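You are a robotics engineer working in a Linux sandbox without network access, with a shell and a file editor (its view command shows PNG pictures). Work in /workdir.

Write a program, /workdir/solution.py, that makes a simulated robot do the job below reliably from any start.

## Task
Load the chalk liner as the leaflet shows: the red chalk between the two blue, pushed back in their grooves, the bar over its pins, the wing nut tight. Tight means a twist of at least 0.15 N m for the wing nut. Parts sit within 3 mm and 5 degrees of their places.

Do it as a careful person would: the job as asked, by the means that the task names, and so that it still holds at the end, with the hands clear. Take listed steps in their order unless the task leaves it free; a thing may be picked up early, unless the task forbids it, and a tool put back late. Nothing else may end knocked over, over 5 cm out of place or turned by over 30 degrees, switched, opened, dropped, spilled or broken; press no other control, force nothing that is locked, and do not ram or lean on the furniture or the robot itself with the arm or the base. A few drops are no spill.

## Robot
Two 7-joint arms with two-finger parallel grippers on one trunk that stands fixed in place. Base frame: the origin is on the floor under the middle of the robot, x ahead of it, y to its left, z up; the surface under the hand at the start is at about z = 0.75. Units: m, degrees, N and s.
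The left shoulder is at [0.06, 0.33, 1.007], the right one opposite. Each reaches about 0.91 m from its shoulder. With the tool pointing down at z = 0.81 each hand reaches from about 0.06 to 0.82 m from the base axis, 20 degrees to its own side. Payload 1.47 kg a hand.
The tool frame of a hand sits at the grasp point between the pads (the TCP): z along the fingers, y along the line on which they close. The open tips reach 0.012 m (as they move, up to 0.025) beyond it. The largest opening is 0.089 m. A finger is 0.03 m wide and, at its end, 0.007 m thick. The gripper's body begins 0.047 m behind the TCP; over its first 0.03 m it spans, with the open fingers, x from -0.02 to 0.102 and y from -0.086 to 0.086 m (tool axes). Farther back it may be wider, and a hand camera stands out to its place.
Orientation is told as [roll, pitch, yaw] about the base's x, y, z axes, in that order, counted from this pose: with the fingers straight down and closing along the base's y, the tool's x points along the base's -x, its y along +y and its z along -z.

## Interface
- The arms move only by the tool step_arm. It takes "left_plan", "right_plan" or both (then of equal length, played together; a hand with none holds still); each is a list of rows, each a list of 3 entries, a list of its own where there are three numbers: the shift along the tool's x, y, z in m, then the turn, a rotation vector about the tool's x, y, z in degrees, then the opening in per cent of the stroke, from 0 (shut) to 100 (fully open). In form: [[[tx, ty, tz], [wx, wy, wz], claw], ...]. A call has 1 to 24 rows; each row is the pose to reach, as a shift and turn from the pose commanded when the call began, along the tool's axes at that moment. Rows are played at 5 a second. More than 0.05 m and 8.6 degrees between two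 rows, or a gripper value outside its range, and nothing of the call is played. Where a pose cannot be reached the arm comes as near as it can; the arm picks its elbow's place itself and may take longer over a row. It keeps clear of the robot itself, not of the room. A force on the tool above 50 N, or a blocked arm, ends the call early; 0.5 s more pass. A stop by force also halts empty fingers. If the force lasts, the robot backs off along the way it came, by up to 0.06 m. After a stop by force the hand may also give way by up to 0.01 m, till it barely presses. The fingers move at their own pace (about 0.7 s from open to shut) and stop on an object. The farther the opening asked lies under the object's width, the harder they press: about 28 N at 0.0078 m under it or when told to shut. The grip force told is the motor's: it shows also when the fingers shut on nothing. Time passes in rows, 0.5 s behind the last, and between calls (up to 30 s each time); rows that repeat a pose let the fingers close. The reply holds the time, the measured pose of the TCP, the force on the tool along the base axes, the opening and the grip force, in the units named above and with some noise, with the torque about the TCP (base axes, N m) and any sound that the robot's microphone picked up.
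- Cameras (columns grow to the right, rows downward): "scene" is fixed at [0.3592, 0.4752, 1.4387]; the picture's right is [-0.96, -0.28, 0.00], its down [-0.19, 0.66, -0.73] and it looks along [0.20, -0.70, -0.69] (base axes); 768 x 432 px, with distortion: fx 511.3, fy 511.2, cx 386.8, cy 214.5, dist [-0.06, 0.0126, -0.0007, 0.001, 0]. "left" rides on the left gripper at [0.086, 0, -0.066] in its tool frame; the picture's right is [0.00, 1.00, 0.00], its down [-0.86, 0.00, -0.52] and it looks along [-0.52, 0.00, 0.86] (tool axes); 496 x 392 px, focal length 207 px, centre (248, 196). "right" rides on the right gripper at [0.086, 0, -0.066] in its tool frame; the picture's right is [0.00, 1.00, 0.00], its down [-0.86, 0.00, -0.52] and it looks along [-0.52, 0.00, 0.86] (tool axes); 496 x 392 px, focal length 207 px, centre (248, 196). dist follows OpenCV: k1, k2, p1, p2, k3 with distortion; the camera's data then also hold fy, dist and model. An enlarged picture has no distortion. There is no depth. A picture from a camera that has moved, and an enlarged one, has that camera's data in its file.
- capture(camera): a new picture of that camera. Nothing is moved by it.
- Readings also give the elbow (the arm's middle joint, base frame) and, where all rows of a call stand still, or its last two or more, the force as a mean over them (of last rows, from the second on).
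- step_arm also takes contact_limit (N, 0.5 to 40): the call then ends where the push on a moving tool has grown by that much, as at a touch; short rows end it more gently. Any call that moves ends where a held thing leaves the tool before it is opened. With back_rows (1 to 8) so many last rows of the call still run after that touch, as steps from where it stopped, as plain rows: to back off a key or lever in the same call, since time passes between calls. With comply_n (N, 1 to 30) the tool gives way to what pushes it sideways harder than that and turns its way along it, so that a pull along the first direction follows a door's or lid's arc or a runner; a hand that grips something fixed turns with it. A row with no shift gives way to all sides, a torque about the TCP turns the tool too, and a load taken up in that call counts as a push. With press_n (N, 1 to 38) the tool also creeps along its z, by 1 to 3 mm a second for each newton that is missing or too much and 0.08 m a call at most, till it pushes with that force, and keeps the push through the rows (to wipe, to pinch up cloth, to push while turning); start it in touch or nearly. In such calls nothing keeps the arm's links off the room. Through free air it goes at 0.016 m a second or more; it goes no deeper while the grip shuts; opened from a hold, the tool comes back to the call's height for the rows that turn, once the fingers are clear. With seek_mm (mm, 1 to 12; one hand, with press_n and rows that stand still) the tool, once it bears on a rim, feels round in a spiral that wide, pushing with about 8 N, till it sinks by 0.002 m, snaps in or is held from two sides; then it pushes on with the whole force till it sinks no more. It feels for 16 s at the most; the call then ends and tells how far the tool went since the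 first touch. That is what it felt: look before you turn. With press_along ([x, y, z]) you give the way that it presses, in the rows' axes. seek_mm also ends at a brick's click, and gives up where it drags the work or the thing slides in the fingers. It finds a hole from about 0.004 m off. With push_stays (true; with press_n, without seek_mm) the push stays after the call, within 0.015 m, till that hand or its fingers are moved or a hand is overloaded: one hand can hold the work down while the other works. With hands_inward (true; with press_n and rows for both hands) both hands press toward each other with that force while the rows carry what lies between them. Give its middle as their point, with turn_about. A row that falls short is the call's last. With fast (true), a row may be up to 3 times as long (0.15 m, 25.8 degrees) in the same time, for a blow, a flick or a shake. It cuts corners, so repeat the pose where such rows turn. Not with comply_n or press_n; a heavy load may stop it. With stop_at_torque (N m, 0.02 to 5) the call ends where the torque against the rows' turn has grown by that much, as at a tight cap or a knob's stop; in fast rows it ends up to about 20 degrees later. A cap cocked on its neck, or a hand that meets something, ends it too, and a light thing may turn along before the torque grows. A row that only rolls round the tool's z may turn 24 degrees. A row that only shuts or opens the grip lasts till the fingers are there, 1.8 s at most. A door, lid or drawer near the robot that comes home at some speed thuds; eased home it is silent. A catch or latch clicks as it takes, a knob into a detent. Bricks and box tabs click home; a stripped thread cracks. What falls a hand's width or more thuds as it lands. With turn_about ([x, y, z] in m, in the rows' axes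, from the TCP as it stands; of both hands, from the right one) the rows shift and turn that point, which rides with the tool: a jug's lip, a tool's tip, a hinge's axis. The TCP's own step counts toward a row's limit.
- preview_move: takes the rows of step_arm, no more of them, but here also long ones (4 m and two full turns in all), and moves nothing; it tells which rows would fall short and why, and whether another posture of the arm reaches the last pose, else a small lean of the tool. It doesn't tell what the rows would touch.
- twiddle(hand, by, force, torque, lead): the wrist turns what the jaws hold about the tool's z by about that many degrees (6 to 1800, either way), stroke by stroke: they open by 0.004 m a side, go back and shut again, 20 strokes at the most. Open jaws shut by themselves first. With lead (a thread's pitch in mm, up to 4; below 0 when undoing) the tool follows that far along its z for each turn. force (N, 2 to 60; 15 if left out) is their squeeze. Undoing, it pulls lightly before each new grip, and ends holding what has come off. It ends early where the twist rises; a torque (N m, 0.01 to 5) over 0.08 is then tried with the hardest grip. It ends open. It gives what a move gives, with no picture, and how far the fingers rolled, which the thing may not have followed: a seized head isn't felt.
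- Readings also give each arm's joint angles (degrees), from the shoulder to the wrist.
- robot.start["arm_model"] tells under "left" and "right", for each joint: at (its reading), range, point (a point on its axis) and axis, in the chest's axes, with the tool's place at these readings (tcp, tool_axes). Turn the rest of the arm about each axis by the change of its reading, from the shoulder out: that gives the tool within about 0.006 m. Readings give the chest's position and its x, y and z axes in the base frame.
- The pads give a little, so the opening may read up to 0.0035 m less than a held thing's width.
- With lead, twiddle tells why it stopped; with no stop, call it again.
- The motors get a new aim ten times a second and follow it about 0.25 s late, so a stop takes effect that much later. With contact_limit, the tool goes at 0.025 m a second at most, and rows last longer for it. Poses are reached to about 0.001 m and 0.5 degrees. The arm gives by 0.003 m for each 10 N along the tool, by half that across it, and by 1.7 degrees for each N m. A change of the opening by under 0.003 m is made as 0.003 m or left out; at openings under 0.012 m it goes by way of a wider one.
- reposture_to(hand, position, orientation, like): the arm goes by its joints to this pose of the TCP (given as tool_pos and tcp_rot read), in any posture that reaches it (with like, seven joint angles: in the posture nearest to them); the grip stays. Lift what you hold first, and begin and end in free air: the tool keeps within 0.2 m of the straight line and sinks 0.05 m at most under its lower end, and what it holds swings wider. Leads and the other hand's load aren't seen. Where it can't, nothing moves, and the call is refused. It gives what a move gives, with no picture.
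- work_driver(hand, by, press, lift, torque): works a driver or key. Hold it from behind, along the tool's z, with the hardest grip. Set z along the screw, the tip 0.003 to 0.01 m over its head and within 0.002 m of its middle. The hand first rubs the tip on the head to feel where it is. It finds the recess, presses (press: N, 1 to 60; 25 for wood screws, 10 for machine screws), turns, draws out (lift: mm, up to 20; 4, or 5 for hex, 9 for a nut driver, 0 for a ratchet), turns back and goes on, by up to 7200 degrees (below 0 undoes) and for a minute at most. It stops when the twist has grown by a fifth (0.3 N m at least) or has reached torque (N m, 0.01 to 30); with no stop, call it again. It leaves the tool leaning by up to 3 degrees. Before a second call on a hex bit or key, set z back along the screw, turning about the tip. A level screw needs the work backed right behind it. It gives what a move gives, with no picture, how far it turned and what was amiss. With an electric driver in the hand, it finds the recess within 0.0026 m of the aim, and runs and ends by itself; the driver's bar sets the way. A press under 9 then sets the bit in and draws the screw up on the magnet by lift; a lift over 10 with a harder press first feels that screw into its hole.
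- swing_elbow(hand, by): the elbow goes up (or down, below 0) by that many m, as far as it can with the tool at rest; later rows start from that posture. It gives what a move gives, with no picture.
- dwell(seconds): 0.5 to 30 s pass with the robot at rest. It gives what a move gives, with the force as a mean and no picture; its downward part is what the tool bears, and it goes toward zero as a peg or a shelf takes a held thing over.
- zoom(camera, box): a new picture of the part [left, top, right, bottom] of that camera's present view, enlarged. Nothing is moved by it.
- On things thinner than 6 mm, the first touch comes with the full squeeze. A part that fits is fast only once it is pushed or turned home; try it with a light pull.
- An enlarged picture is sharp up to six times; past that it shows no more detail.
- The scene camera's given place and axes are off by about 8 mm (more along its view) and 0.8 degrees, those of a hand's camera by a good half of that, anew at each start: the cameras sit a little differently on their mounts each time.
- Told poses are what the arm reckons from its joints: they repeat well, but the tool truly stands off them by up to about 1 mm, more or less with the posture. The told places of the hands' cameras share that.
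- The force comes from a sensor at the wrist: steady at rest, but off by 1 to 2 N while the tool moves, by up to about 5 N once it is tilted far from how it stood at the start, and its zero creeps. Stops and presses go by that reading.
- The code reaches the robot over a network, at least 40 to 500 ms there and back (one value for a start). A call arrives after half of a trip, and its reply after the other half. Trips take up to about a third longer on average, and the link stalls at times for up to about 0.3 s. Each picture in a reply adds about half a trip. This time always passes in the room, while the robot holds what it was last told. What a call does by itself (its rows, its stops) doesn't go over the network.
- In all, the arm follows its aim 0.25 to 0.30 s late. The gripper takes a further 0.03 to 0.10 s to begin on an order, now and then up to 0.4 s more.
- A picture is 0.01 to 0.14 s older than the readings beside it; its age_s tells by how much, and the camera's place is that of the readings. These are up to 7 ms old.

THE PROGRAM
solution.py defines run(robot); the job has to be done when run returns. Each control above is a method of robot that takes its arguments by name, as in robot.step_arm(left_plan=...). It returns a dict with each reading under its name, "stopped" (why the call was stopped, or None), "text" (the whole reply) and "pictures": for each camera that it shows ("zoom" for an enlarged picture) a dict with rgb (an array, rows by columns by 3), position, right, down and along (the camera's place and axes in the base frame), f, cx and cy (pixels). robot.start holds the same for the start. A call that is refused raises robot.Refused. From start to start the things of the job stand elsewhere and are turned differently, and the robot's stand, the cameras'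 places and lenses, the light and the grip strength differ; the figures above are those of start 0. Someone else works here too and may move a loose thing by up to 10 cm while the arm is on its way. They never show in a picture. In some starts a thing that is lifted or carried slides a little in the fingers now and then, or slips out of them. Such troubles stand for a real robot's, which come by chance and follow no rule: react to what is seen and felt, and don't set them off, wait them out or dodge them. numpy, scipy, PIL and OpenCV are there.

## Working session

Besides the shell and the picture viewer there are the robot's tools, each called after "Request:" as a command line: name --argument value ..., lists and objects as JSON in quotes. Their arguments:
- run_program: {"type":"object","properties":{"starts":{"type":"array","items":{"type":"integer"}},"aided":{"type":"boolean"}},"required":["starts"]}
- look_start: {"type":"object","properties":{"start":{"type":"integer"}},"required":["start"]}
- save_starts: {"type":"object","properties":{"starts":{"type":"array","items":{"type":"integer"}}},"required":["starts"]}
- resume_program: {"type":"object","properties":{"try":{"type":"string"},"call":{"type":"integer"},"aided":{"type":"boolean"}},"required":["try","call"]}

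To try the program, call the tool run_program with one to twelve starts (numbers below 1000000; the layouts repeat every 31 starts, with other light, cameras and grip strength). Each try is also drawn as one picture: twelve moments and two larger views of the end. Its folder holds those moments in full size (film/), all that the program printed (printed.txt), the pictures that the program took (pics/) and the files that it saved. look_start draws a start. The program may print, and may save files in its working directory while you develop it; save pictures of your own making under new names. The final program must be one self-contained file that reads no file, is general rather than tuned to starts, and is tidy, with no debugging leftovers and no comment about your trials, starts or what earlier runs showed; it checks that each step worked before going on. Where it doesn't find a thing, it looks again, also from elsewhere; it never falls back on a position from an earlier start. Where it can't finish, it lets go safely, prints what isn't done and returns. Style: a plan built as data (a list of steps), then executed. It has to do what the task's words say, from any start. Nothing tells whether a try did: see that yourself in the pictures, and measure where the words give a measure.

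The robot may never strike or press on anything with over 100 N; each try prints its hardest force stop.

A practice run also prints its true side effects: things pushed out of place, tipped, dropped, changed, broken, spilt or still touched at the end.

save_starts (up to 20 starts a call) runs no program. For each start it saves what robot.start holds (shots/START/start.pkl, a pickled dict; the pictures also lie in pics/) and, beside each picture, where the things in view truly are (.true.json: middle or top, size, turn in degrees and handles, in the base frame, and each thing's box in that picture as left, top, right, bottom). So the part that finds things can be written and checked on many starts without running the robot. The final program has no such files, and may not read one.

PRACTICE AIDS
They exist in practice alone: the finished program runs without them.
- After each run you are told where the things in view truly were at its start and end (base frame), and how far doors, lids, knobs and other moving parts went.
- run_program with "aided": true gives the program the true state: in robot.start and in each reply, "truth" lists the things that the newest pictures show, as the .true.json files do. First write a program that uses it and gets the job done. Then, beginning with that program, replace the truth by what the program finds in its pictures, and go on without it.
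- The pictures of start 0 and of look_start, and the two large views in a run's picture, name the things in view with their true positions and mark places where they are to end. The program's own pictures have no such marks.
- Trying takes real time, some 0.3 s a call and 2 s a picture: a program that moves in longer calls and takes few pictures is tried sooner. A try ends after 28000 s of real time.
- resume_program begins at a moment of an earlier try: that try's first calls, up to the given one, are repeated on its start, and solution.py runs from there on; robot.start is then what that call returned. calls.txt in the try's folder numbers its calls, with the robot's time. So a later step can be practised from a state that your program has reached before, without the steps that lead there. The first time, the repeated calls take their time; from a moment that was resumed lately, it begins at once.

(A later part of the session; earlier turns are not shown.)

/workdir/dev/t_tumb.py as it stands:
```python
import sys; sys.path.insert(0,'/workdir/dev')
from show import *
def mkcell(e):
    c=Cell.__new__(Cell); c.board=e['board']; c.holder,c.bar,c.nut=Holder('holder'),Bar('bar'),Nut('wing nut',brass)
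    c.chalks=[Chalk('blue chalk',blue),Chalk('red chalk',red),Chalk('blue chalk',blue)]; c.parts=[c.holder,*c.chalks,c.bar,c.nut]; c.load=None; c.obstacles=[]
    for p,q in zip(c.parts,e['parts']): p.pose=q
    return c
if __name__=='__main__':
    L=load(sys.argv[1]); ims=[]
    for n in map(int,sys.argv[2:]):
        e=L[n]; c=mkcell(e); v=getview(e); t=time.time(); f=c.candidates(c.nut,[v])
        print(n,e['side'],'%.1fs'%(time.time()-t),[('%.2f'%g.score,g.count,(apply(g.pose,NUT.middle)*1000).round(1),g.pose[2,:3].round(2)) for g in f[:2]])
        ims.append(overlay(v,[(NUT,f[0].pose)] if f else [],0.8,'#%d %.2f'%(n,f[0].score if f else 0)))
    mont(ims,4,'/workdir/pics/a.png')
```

```bash
cd /workdir; ls; ls dev dev/src; wc -l dev/src/*.py; cat dev/build.sh; cat dev/t_tumb2.py
```

```text
dev
pics
runs
shots
solution.py
start0
tools_sum.py
dev:
base.py
build.sh
collect.py
ed.py
hooks.py
lib.py
m_l.npy
m_r.npy
mont.py
mot0.py
orth.py
show.py
src
t_cal.py
t_col.py
t_creep.py
t_far.py
t_find.py
t_find2.py
t_hold.py
t_ik.py
t_m.py
t_nut.py
t_nut2.py
t_ov.py
t_ov2.py
t_pale.py
t_plan.py
t_sl.py
t_snap.py
t_tilt.py
t_tumb.py
t_tumb2.py
t_why.py
tri.py
tri2.py
vis0.py
x1.py
x10.py
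x11.py
x2.py
x3.py
x4.py
x6.py
x7.py
x8.py
x9.py
x_base.py
x_head.py
xb.sh

dev/src:
a_geom.py
b_hand.py
c_view.py
d_parts.py
e_cell.py
f_handle.py
g_steps.py
z_plan.py
  294 dev/src/a_geom.py
  167 dev/src/b_hand.py
  283 dev/src/c_view.py
  198 dev/src/d_parts.py
  273 dev/src/e_cell.py
  292 dev/src/f_handle.py
  429 dev/src/g_steps.py
   57 dev/src/z_plan.py
 1993 total
#!/bin/bash
cd /workdir
if [ "$1" = final ]; then cat dev/src/*.py > solution.py; else cat dev/src/*.py dev/hooks.py $1 > solution.py; fi
python3 -c "import solution" && wc -l solution.py
import sys; sys.path.insert(0,'/workdir/dev')
from t_tumb import *
ims=[]; tot=0
for r in sys.argv[2:]:
    L=load(r)
    for n,e in enumerate(L):
        old=[f for f in e['fits'] if f[0]=='NUT']
        if n<8 or len(old)<20: continue
        c=mkcell(e); v=getview(e); f=c.candidates(c.nut,[v]); tot+=1
        if not f: continue
        o=max(old,key=lambda f:f[4]); same=norm(apply(o[3],NUT.points)-apply(f[0].pose,NUT.points),axis=1).max()<2*MM or norm(apply(o[3]@turn(z=180),NUT.points)-apply(f[0].pose,NUT.points),axis=1).max()<2*MM
        if not same and max(f[0].score,o[4])>0.3:
            print(r,n,'old %.2f new %.2f'%(o[4],f[0].score),flush=True); ims.append(overlay(v,[(NUT,f[0].pose)],0.7,'%s #%d %.2f>%.2f'%(r,n,o[4],f[0].score)))
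print(tot); mont(ims[:24],6,'/workdir/pics/%s.png'%sys.argv[1])
```

View /workdir/pics/a.png

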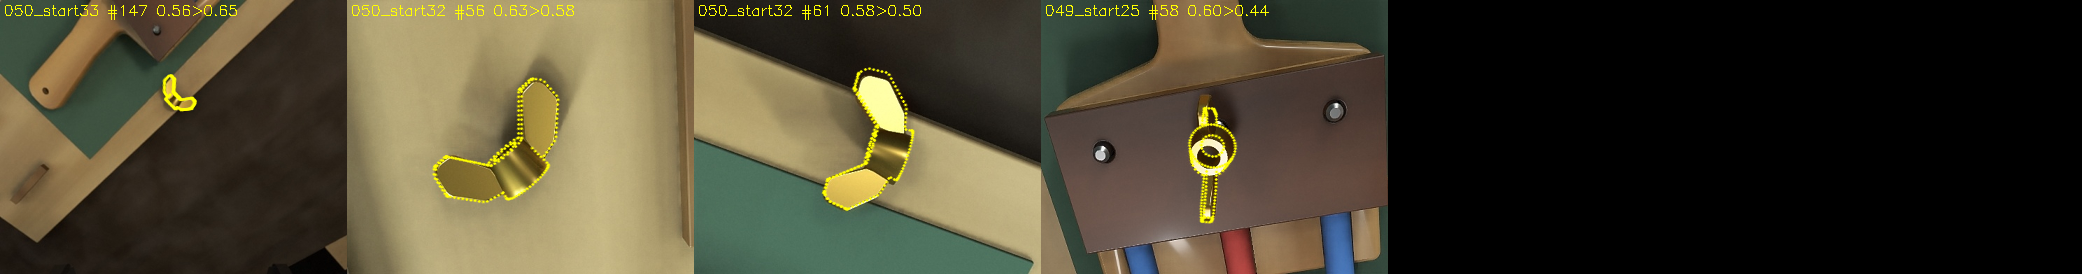

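View /workdir/pics/b.png

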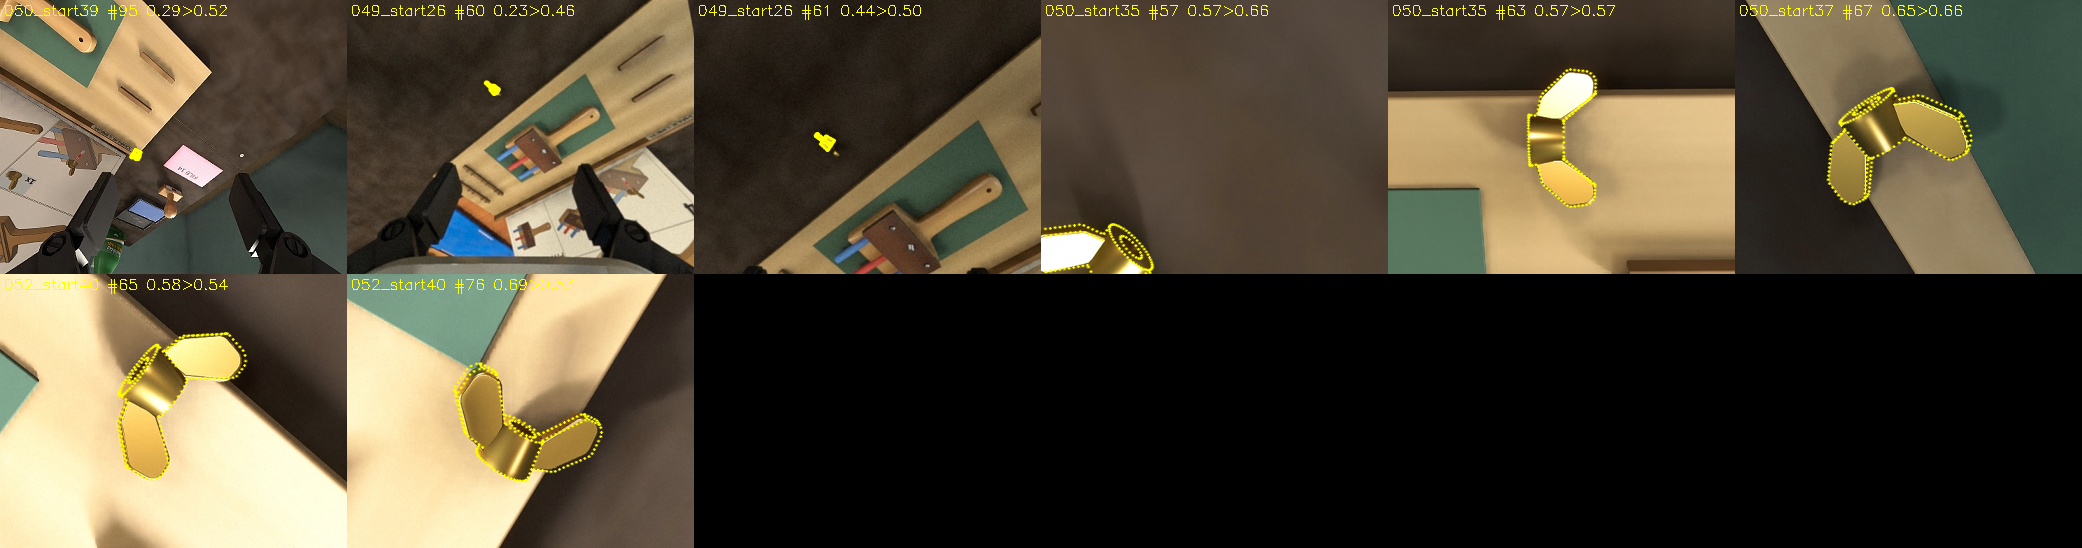

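```bash
cd /workdir; cat dev/src/a_geom.py dev/src/b_hand.py
```

```text
"""Load the chalk liner: three chalks into their grooves, the bar over its pins, the wing nut tight.

The job is a list of steps (PLAN, at the end of this file).  Each step is a loop of look, act and
look again, so a part that was moved, slid in the fingers or fell is found anew and fetched.
Things are found by fitting the edges of their shapes to the hand cameras' pictures.
Units are metres, degrees and newtons; a pose is a 4 x 4 matrix in the base frame.
"""
from collections import Counter, namedtuple
from functools import lru_cache, partial
from itertools import cycle, islice, product

import cv2
import numpy as np
from numpy.linalg import inv, norm
from scipy.ndimage import gaussian_filter1d
from scipy.optimize import least_squares
from scipy.spatial import ConvexHull
from scipy.spatial.transform import Rotation

MM = 0.001
X, Y, Z = np.eye(3)
LEVEL = X + Y       # times a vector: its level part


class Setback(Exception):
    """An action did not work out; the step it belongs to looks again and starts over."""


# ---------------------------------------------------------------------------------- poses

def rot(vector):
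    return Rotation.from_rotvec(np.asarray(vector, float), degrees=True).as_matrix()


def rotvec(matrix):
    return Rotation.from_matrix(matrix[:3, :3]).as_rotvec(degrees=True)


def frame(place=(0, 0, 0), axes=np.eye(3)):
    pose = np.eye(4)
    pose[:3, :3], pose[:3, 3] = axes, place
    return pose


def shift(x=0.0, y=0.0, z=0.0):
    return frame((x, y, z))


def turn(x=0.0, y=0.0, z=0.0):
    return frame(axes=rot((x, y, z)))


def apply(pose, points):
    return np.asarray(points) @ pose[:3, :3].T + pose[:3, 3]


def unit(vector):
    return vector / (norm(vector, axis=-1, keepdims=True) + 1e-12)


def wrap(angle, period=360.0):
    return (angle + period / 2) % period - period / 2


def azimuth(vector):
    return float(np.degrees(np.arctan2(vector[1], vector[0])))


def angle_between(a, b):
    return float(np.degrees(np.arctan2(norm(np.cross(a, b)), a @ b)))


def swing(a, b):
    """The shortest turn (a rotation vector) from direction a to direction b."""
    return unit(np.cross(a, b)) * angle_between(a, b)


def raised(pose, height):
    return shift(z=height) @ pose


DOWN = turn(y=180)      # the tool with its fingers straight down, closing along y


def tool_pose(place, yaw):
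    return frame(place) @ turn(z=yaw) @ DOWN


# --------------------------------------------------------------------------------- shapes

def box(xs, ys, zs):
    return np.array(list(product(xs, ys, zs)), float)


def ring(x, y, z, radius, count=24):
    a = np.arange(count) * 2 * np.pi / count
    return np.c_[x + radius * np.cos(a), y + radius * np.sin(a), np.full(count, z)]


def lathe(x, y, *profile):
    """A round body about an upright axis, from (radius, height) pairs."""
    return np.vstack([ring(x, y, z, radius) for radius, z in profile])


def mirrored(outline):
    return list(outline) + [(-x, y) for x, y in outline]


def rounded(outline, top, radius):
    """A slab with rounded edges, which stands out from the outline by their radius."""
    bend = [(radius * np.cos(a), radius * (1 - np.sin(a))) for a in np.radians((0, 30, 60, 90))]
    return np.vstack([ring(x, y, z, out, 12) for x, y in outline for out, up in bend for z in (up, top - up)])


class Shape:
    """A union of convex solids, each given by its corners in mm, with points along its edges.

    holes are (x, y, z, radius) of round openings in a face that looks along +z (or along -z
    where the radius is negative).
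    """

    def __init__(self, solids, spacing=2.0, holes=()):
        self.corners = [np.asarray(solid, float) * MM for solid in solids]
        self.points = np.vstack(self.corners)
        self.low, self.high = self.points.min(axis=0), self.points.max(axis=0)
        self.middle = (self.low + self.high) / 2
        self.boxes = [(corners.min(axis=0), corners.max(axis=0)) for corners in self.corners]
        hulls = [ConvexHull(corners) for corners in self.corners]
        self.planes = [np.unique(hull.equations.round(7), axis=0) for hull in hulls]
        rows = [row for hull in hulls for row in self._edge_points(hull, spacing * MM)]
        for x, y, z, radius in holes:
            rim = ring(0, 0, 0, 1.0, 20)
            rows += [np.r_[(np.array([x, y, z]) + abs(radius) * r) * MM, np.cross(Z, r),
                           np.sign(radius) * Z, np.sign(radius) * Z, 1] for r in rim]
        rows = np.array(rows)
        at, one, other = rows[:, 0:3], rows[:, 6:9], rows[:, 9:12]
        aside = 0.2 * MM * (one - other)
        seam = (self.distance(at + aside) < -1e-5) | (self.distance(at - aside) < -1e-5)
        rows = rows[~seam & (self.distance(at) > -1e-5)]
        self.at, self.along, self.one, self.other = np.split(rows[:, :12], 4, axis=1)
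        self.sharp = rows[:, 12] > 0

    @staticmethod
    def _edge_points(hull, spacing):
        """Rows of: a point, the edge's direction, the two faces' normals, whether it is sharp."""
        for face, neighbours in enumerate(hull.neighbors):
            for k, neighbour in enumerate(neighbours):
                one, other = hull.equations[face, :3], hull.equations[neighbour, :3]
                if neighbour < face or one @ other > 0.9999:
                    continue
                a, b = hull.points[np.delete(hull.simplices[face], k)]
                count = max(1, round(norm(b - a) / spacing))
                for t in (np.arange(count) + 0.5) / count:
                    yield np.r_[a + (b - a) * t, unit(b - a), one, other, one @ other < 0.8]

    def distance(self, points, enough=MM):
        """A lower bound on each point's distance from the shape, up to enough; negative inside."""
        least = np.full(len(points), enough)
        for (low, high), p in zip(self.boxes, self.planes):
            near = ((points > low - enough) & (points < high + enough)).all(axis=1)
            least[near] = np.minimum(least[near], (points[near] @ p[:, :3].T + p[:, 3]).max(axis=1))
        return least

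    def height(self, points):
        """The shape's top over or under each point; minus infinity beside it."""
        tops = []
        for p in self.planes:
            beyond = points[:, :2] @ p[:, :2].T + p[:, 3]
            up = p[:, 2] > 1e-6
            top = (-beyond[:, up] / p[up, 2]).min(axis=1)
            tops.append(np.where((beyond + top[:, None] * p[:, 2]).max(axis=1) < 1e-6, top, -np.inf))
        return np.max(tops, axis=0)

    def hides(self, eye, points):
        """Which of the points lie behind the shape as seen from eye."""
        hidden = np.zeros(len(points), bool)
        rays = points - eye
        for (low, high), p in zip(self.boxes, self.planes):
            near = norm(np.cross(unit(rays), (low + high) / 2 - eye), axis=1) < norm(high - low) / 2
            start = p[:, :3] @ eye + p[:, 3] + 0.1 * MM
            rate = rays[near] @ p[:, :3].T
            t = -start / np.where(np.abs(rate) < 1e-12, 1e-12, rate)
            enters = np.where(rate < 0, t, 0.0).max(axis=1)
            hidden[near] |= enters < np.where(rate >= 0, t, 1.0).min(axis=1).clip(max=1.0)
        return hidden

    def edges_seen(self, eye):
        """Indices of the edge points that face eye, and which of them lie on an outline."""
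        one = ((eye - self.at) * self.one).sum(axis=1) > 0
        other = ((eye - self.at) * self.other).sum(axis=1) > 0
        index = np.nonzero((one != other) | (self.sharp & one))[0]
        index = index[~self.hides(eye, self.at[index])]
        return index, (one != other)[index]


def gap(shape, pose, other, other_pose, enough=15 * MM):
    """The room between two shapes, as far as it is less than enough."""
    room = enough
    apart = norm(apply(pose, shape.middle) - apply(other_pose, other.middle))
    if apart > (norm(shape.high - shape.low) + norm(other.high - other.low)) / 2 + enough:
        return room
    for one, two, between in ((shape, other, inv(other_pose) @ pose), (other, shape, inv(pose) @ other_pose)):
        points = apply(between, np.r_[one.at, one.points])
        points = points[((points > two.low - enough) & (points < two.high + enough)).all(axis=1)]
        if len(points):
            room = min(room, two.distance(points, enough).min())
    return room


# The board's frame: the middle of the mat on the board's top, x toward the rim and the leaflet.
BOARD_THICKNESS = 12 * MM
MAT_HALF, MAT_TOP = np.array([65, 120]) * MM, 1 * MM
MAT = Shape([box((-65, 65), (-120, 120), (0.4, 1))], spacing=6)
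BOARD = Shape(
    [box((-90, 130), (-275, 265), (-12, 0)), box((122, 130), (-275, 265), (0, 16)),
     box((-65, 65), (-120, 120), (0, 1))]
    + [box((-68, 68), (y - 4, y + 4), (0, 8)) for y in (-235, -185)]
    + [box((x + side * 6, x + side * 8.5), (y - 4, y + 4), (8, 12))
       for x, y, side in product((-44, 1, 46), (-235, -185), (-1, 1))]
    + [box((x - 4, x + 4), (162, 228), (0, 8)) for x in (-40, 30)], spacing=8)
SURROUNDINGS = Shape(
    [box((-900, 900), (-900, 900), (-100, -12)),
     [(x, y, z) for x, z in ((135, -12), (330, 255), (330, -12)) for y in (-290, 290)]], spacing=500)

# The holder's frame: under the middle of its head's rear edge, y along the handle.
HOLDER_TOP, GROOVE_FLOOR, GROOVE_END, GROOVE_PITCH = 16 * MM, 10 * MM, -22 * MM, 35 * MM
STUD_Y, STUD_TOP = -13 * MM, 36 * MM
HEAD = rounded(mirrored([(48.5, -68.4), (48.5, -1.6)]), 16.1, 1.6)
HOLDER = Shape(
    [HEAD.clip(max=(99, 99, 10)), HEAD.clip(min=(-99, -22, 10)), box((-48, 48), (-5.1, -0.3), (15, 20))]
    + [HEAD.clip((left, -99, 10), (right, -22, 99))
       for left, right in ((-99, -40.3), (-29.7, -5.3), (5.3, 29.7), (40.3, 99))]
    + [rounded(mirrored(outline), 16, 2.8) for outline in (
        [(47.5, -2.8), (13.8, 6.4)], [(11, 0), (8.5, 41)], [(8.5, 41), (11.7, 93), (10.2, 99), (4, 103.3)])]
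    + [lathe(x, -13, (2.5, 15), (2.5, 31.3), (1.6, 32.3)) for x in (-35, 35)]
    + [lathe(0, -13, (3, 15), (3, 35.1), (2.1, 36.1))],
    holes=[(0, 92.8, 16.1, 2.8)])

# A chalk's frame: its middle, x along it.
CHALK_HALF, CHALK_RADIUS = 40 * MM, 5 * MM
CHALK = Shape([lathe(0, 0, (4.4, -40), (5, -39.3), (5, 39.3), (4.4, 40))[:, ::-1]])

# The bar's frame: its middle, x along it, the holes toward +y.
BAR_HALF, BAR_HOLES_Y = np.array([50, 22.5, 4]) * MM, 9.5 * MM
BAR = Shape([box((-50, 50), (-22.5, 22.5), (-4, 4))],
            holes=[(x, 9.5, 4, radius) for x, radius in ((-35, 3.1), (0, 3.6), (35, 3.1))])

# The nut's frame: the middle of its foot, z along its bore, x from wing to wing.
WING_TIP = np.array([17.4, 0, 10.5]) * MM
WING = [(5.2, 1.8), (11.3, 3.3), (17.4, 10.3), (16.8, 15.6), (15.2, 17.3), (11.6, 17.3), (4.6, 8.6)]
NUT = Shape([lathe(0, 0, (6.5, 0), (5.2, 9))]
            + [[(side * r, y, z) for r, z in WING for y in (-1.4, 1.4)] for side in (-1, 1)],
            spacing=1.0, holes=[(0, 0, 9, 3.2), (0, 0, 0, -3.2)])

# Where the parts belong, in the holder's frame.
CHALK_SEATS = [shift(x, GROOVE_END - CHALK_HALF, GROOVE_FLOOR + CHALK_RADIUS) @ turn(z=90)
               for x in (-GROOVE_PITCH, 0, GROOVE_PITCH)]
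BAR_SEAT = shift(0, STUD_Y - BAR_HOLES_Y, GROOVE_FLOOR + 2 * CHALK_RADIUS + BAR_HALF[2])
NUT_SEAT = shift(0, STUD_Y, BAR_SEAT[2, 3] + BAR_HALF[2])
NUT_START = shift(0, STUD_Y, STUD_TOP)

# The gripper, in the tool's frame.
STROKE, FINGER_HALF = 88.8 * MM, 15.3 * MM
GIVE = 0.55 * MM    # by how much the arm and its drives give along the tool for each newton
GRIPPER = Shape([box((-20, 102), (-86, 86), (-77, -47)), box((-30, 118), (-60, 60), (-110, -66)),
                 box((-50, 50), (-50, 50), (-290, -110))], spacing=15)
CAMERA = frame((0.0865, 0, -0.0664), rot((0, -31.14, 0)) @ rot((0, 0, 90)))


def tip_reach(opening):
    """How far the fingertips stand beyond the TCP; they swing on an arc as they open."""
    return float(np.interp(opening, np.array([0, 10, 20, 35, 50, 70, 89]) * MM,
                           np.array([24.2, 24.8, 24.9, 24.3, 22.7, 18.5, 13]) * MM))


@lru_cache(maxsize=None)
def fingers(opening):
    """The fingers and their links at an opening in whole mm."""
    half, tip = FINGER_HALF / MM, tip_reach(opening * MM) / MM
    return Shape([box((-width, width), side * (opening / 2 + np.array([inner, outer])), (tip - back, tip - front))
                  for side in (-1, 1)
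                  for width, inner, outer, front, back in ((half, 0, 7, 0, 62), (half, 0, 13, 17, 62),
                                                           (18, 0, 20, 40, 72), (18, -4, 34, 55, 85))], spacing=3)


def fingers_at(opening):
    return fingers(round(opening / MM))


def under_fingertips(opening):
    """The space just beyond the two fingertips."""
    half, tip = FINGER_HALF / MM, tip_reach(opening) / MM
    return Shape([box((-half, half), side * (opening / 2 / MM + np.array([0, 7])), (tip, tip + 25))
                  for side in (-1, 1)], spacing=3)


# --------------------------------------------------------------------------------- motion

ROOMY_POSTURE = [-85, 45, 85, 115, -40, 75, -60]      # elbow outward, all joints far from their ends


class Hand:
    """One arm: its last readings, moves to poses in the base frame, and its camera."""

    def __init__(self, robot, side):
        self.robot, self.side = robot, side
        self.sense = 1 if side == "right" else -1
        model = robot.start["arm_model"][side]
        points = np.array(model["point"])
        self.shoulder = points[0] + robot.start["chest position"]
        self.length = norm(points[3] - points[1]) + norm(points[4] - points[3])
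        wrist = np.array(model["tool_axes"]) @ (np.array(model["tcp"]) - points[5])
        self.wrist_aside, self.wrist_back = norm(wrist[:2]), wrist[2]
        self.mount = np.eye(4)      # the camera's true pose in its told frame
        self.balance = np.ones(3)   # the factors on its red, green and blue that undo its colour cast
        self.read(robot.start)
        self.asked = min(self.opening, STROKE)

    def read(self, reply):
        def reading(name):
            return reply[f"{self.side}_{name}"]
        axes = Rotation.from_euler("xyz", reading("tcp_rot"), degrees=True).as_matrix()
        self.pose = frame(reading("tool_pos"), axes) @ DOWN
        self.force = np.array(reply.get(f"{self.side}_mean force", reading("contact_force")))
        self.opening, self.squeeze = reading("width"), reading("gripper_force")
        self.joints = reading("joint angles")
        self.wrist = self.sense * self.joints[6]
        self.stopped = reply.get("stopped")

    @property
    def place(self):
        return self.pose[:3, 3]

    @property
    def holding(self):
        return self.squeeze > 2.5 and self.opening > max(self.asked + 0.5 * MM, 1.2 * MM)

    @property
    def cramped(self):
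        """Whether the arm has drifted into a posture in which a joint may run into its end."""
        return self.joints[1] < 0 or self.joints[5] < 10 or max(abs(self.joints[k]) for k in (0, 2, 4)) > 145

    def spare_reach(self, pose):
        """How much farther the arm could stretch at this pose of the tool."""
        way = pose[:3, :3].T @ (pose[:3, 3] - self.shoulder) - self.wrist_back * Z
        return self.length - np.hypot(norm(way[:2]) - self.wrist_aside, way[2])

    def wrist_at(self, pose):
        """Roughly the last joint's angle at this pose; it grows with a turn about the tool's z."""
        outward = unit((pose[:3, 3] - self.shoulder) * LEVEL)
        return wrap(15 * self.sense - azimuth(pose[:3, :3].T @ rot(swing(-Z, pose[:3, 2])) @ outward))

    def can(self, pose):
        """Whether the arm takes this pose with ease, and with its wrist well above the tool."""
        way = pose[:3, 3] - self.shoulder
        return (self.spare_reach(pose) > 7 * MM and norm(way[:2]) > 0.25
                and abs(self.wrist_at(pose)) < 155 and unit(way[:2]) @ pose[:2, 2] < 0.72)

    def drawn_in(self, pose, spare=15 * MM):
        """The pose, brought toward the shoulder as far as it lies out of reach."""
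        for _ in range(100):
            if self.spare_reach(pose) >= spare:
                break
            pose = frame(5 * MM * unit((self.shoulder - pose[:3, 3]) * LEVEL)) @ pose
        return pose

    def call(self, control, **arguments):
        try:
            self.read(control(**arguments))
        except self.robot.Refused as refusal:
            raise Setback(f"a move was refused: {refusal}") from refusal
        return self.stopped

    def play(self, rows, **options):
        """Plays rows of (shift, turn) in the tool's axes; tells why it stopped early, if it did."""
        claw = float(np.clip(100 * self.asked / STROKE, 0, 100))
        plan = [[[float(v) for v in way], [float(v) for v in angle], claw] for way, angle in rows]
        return self.call(self.robot.step_arm, **{f"{self.side}_plan": plan}, **options)

    def reposture(self, goal):
        angles = Rotation.from_matrix((goal @ DOWN)[:3, :3]).as_euler("xyz", degrees=True)
        self.call(self.robot.reposture_to, hand=self.side, position=goal[:3, 3].tolist(),
                  orientation=angles.tolist(), like=ROOMY_POSTURE)

    def rest(self, rows=3, **options):
        return self.play([(np.zeros(3), np.zeros(3))] * rows, **options)

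    def jaws(self, opening):
        self.asked = opening
        self.rest(1)

    def spin(self, angle, step=20.0, **options):
        """Rolls the tool about its own z, which is clockwise from above when it points down."""
        count = max(1, int(np.ceil(abs(angle) / step)))
        return self.play([(np.zeros(3), Z * angle * (k + 1) / count) for k in range(count)], **options)

    def ease(self):
        """Takes back a downward push, which is stored in the arm's give."""
        for _ in range(3):
            if self.force[2] > 3.5:
                self.play([(-Z * GIVE * (self.force[2] - 1) * share, np.zeros(3)) for share in (0.5, 1, 1)])

    def route(self, start, goal, step, wrist=None):
        """Poses on the straight way, rolling the way round that keeps the wrist inside its range."""
        lean = swing(start[:3, 2], goal[:3, 2])
        roll = rotvec((rot(lean) @ start[:3, :3]).T @ goal[:3, :3])[2]
        way = goal[:3, 3] - start[:3, 3]

        def on_the_way(t, roll):
            return frame(start[:3, 3] + way * t, rot(lean * t) @ start[:3, :3] @ rot(Z * roll * t))

        wrist = self.wrist_at(start) if wrist is None else wrist
        wrist += wrap(self.wrist_at(on_the_way(1, 0)) - self.wrist_at(start))
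        if abs(roll) > 10 or abs(wrist + roll) > 200:
            roll += 360 * round((self.wrist_at(goal) - wrist - roll) / 360)
        count = int(max(1, np.ceil(norm(way) / step), np.ceil(np.hypot(norm(lean), roll) / 8)))
        return [on_the_way(k / count, roll) for k in range(1, count + 1)]

    def move(self, goal, step=0.04, **options):
        poses = self.route(self.pose, goal, step, self.wrist)
        for part in np.array_split(poses, int(np.ceil(len(poses) / 22))):
            if self.play([(pose[:3, 3], rotvec(pose)) for pose in inv(self.pose) @ part], **options):
                break
        return self.stopped

    def off(self, goal):
        """The distance and the angle between the tool and a pose."""
        return norm(goal[:3, 3] - self.place), norm(rotvec(inv(self.pose) @ goal))

    def go(self, goal, within=2 * MM, step=0.04):
        """A move through free air that has to arrive."""
        for attempt in range(3):
            if self.move(goal, step):
                raise Setback(f"the {self.side} hand was stopped: {self.stopped}")
            distance, angle = self.off(goal)
            if distance < within * (1 + attempt) and angle < within / MM + attempt:
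                return
        if distance > 4 * MM or angle > 3:
            raise Setback(f"the {self.side} hand falls short of its pose")

    def feel(self, goal, force, step=3 * MM):
        """Moves slowly toward a pose; tells whether it was stopped on the way."""
        return bool(self.move(goal, step, contact_limit=force))

    def picture(self):
        return self._view(self.robot.capture(camera=self.side)["pictures"][self.side])

    def close_up(self, points):
        """An enlarged picture that just holds these points."""
        whole = self.robot.start["pictures"][self.side]
        size = np.array(whole["rgb"].shape[1::-1], float)
        seen = apply(inv(self.pose @ CAMERA @ self.mount), points)
        pixels = seen[:, :2] / seen[:, 2:].clip(min=0.01) * whole["f"] + (whole["cx"], whole["cy"])
        low, high = pixels.min(axis=0).clip(0, size), pixels.max(axis=0).clip(0, size)
        half = size / 2 * np.clip(((high - low) / size).max(), 1 / 5.5, 1)
        middle = ((low + high) / 2).clip(half, size - half)
        corners = [int(round(v)) for v in (*(middle - half), *(middle + half))]
        return self._view(self.robot.zoom(camera=self.side, box=corners)["pictures"]["zoom"])

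    def _view(self, picture):
        return View(picture, self.mount, self.opening, self.balance)
```

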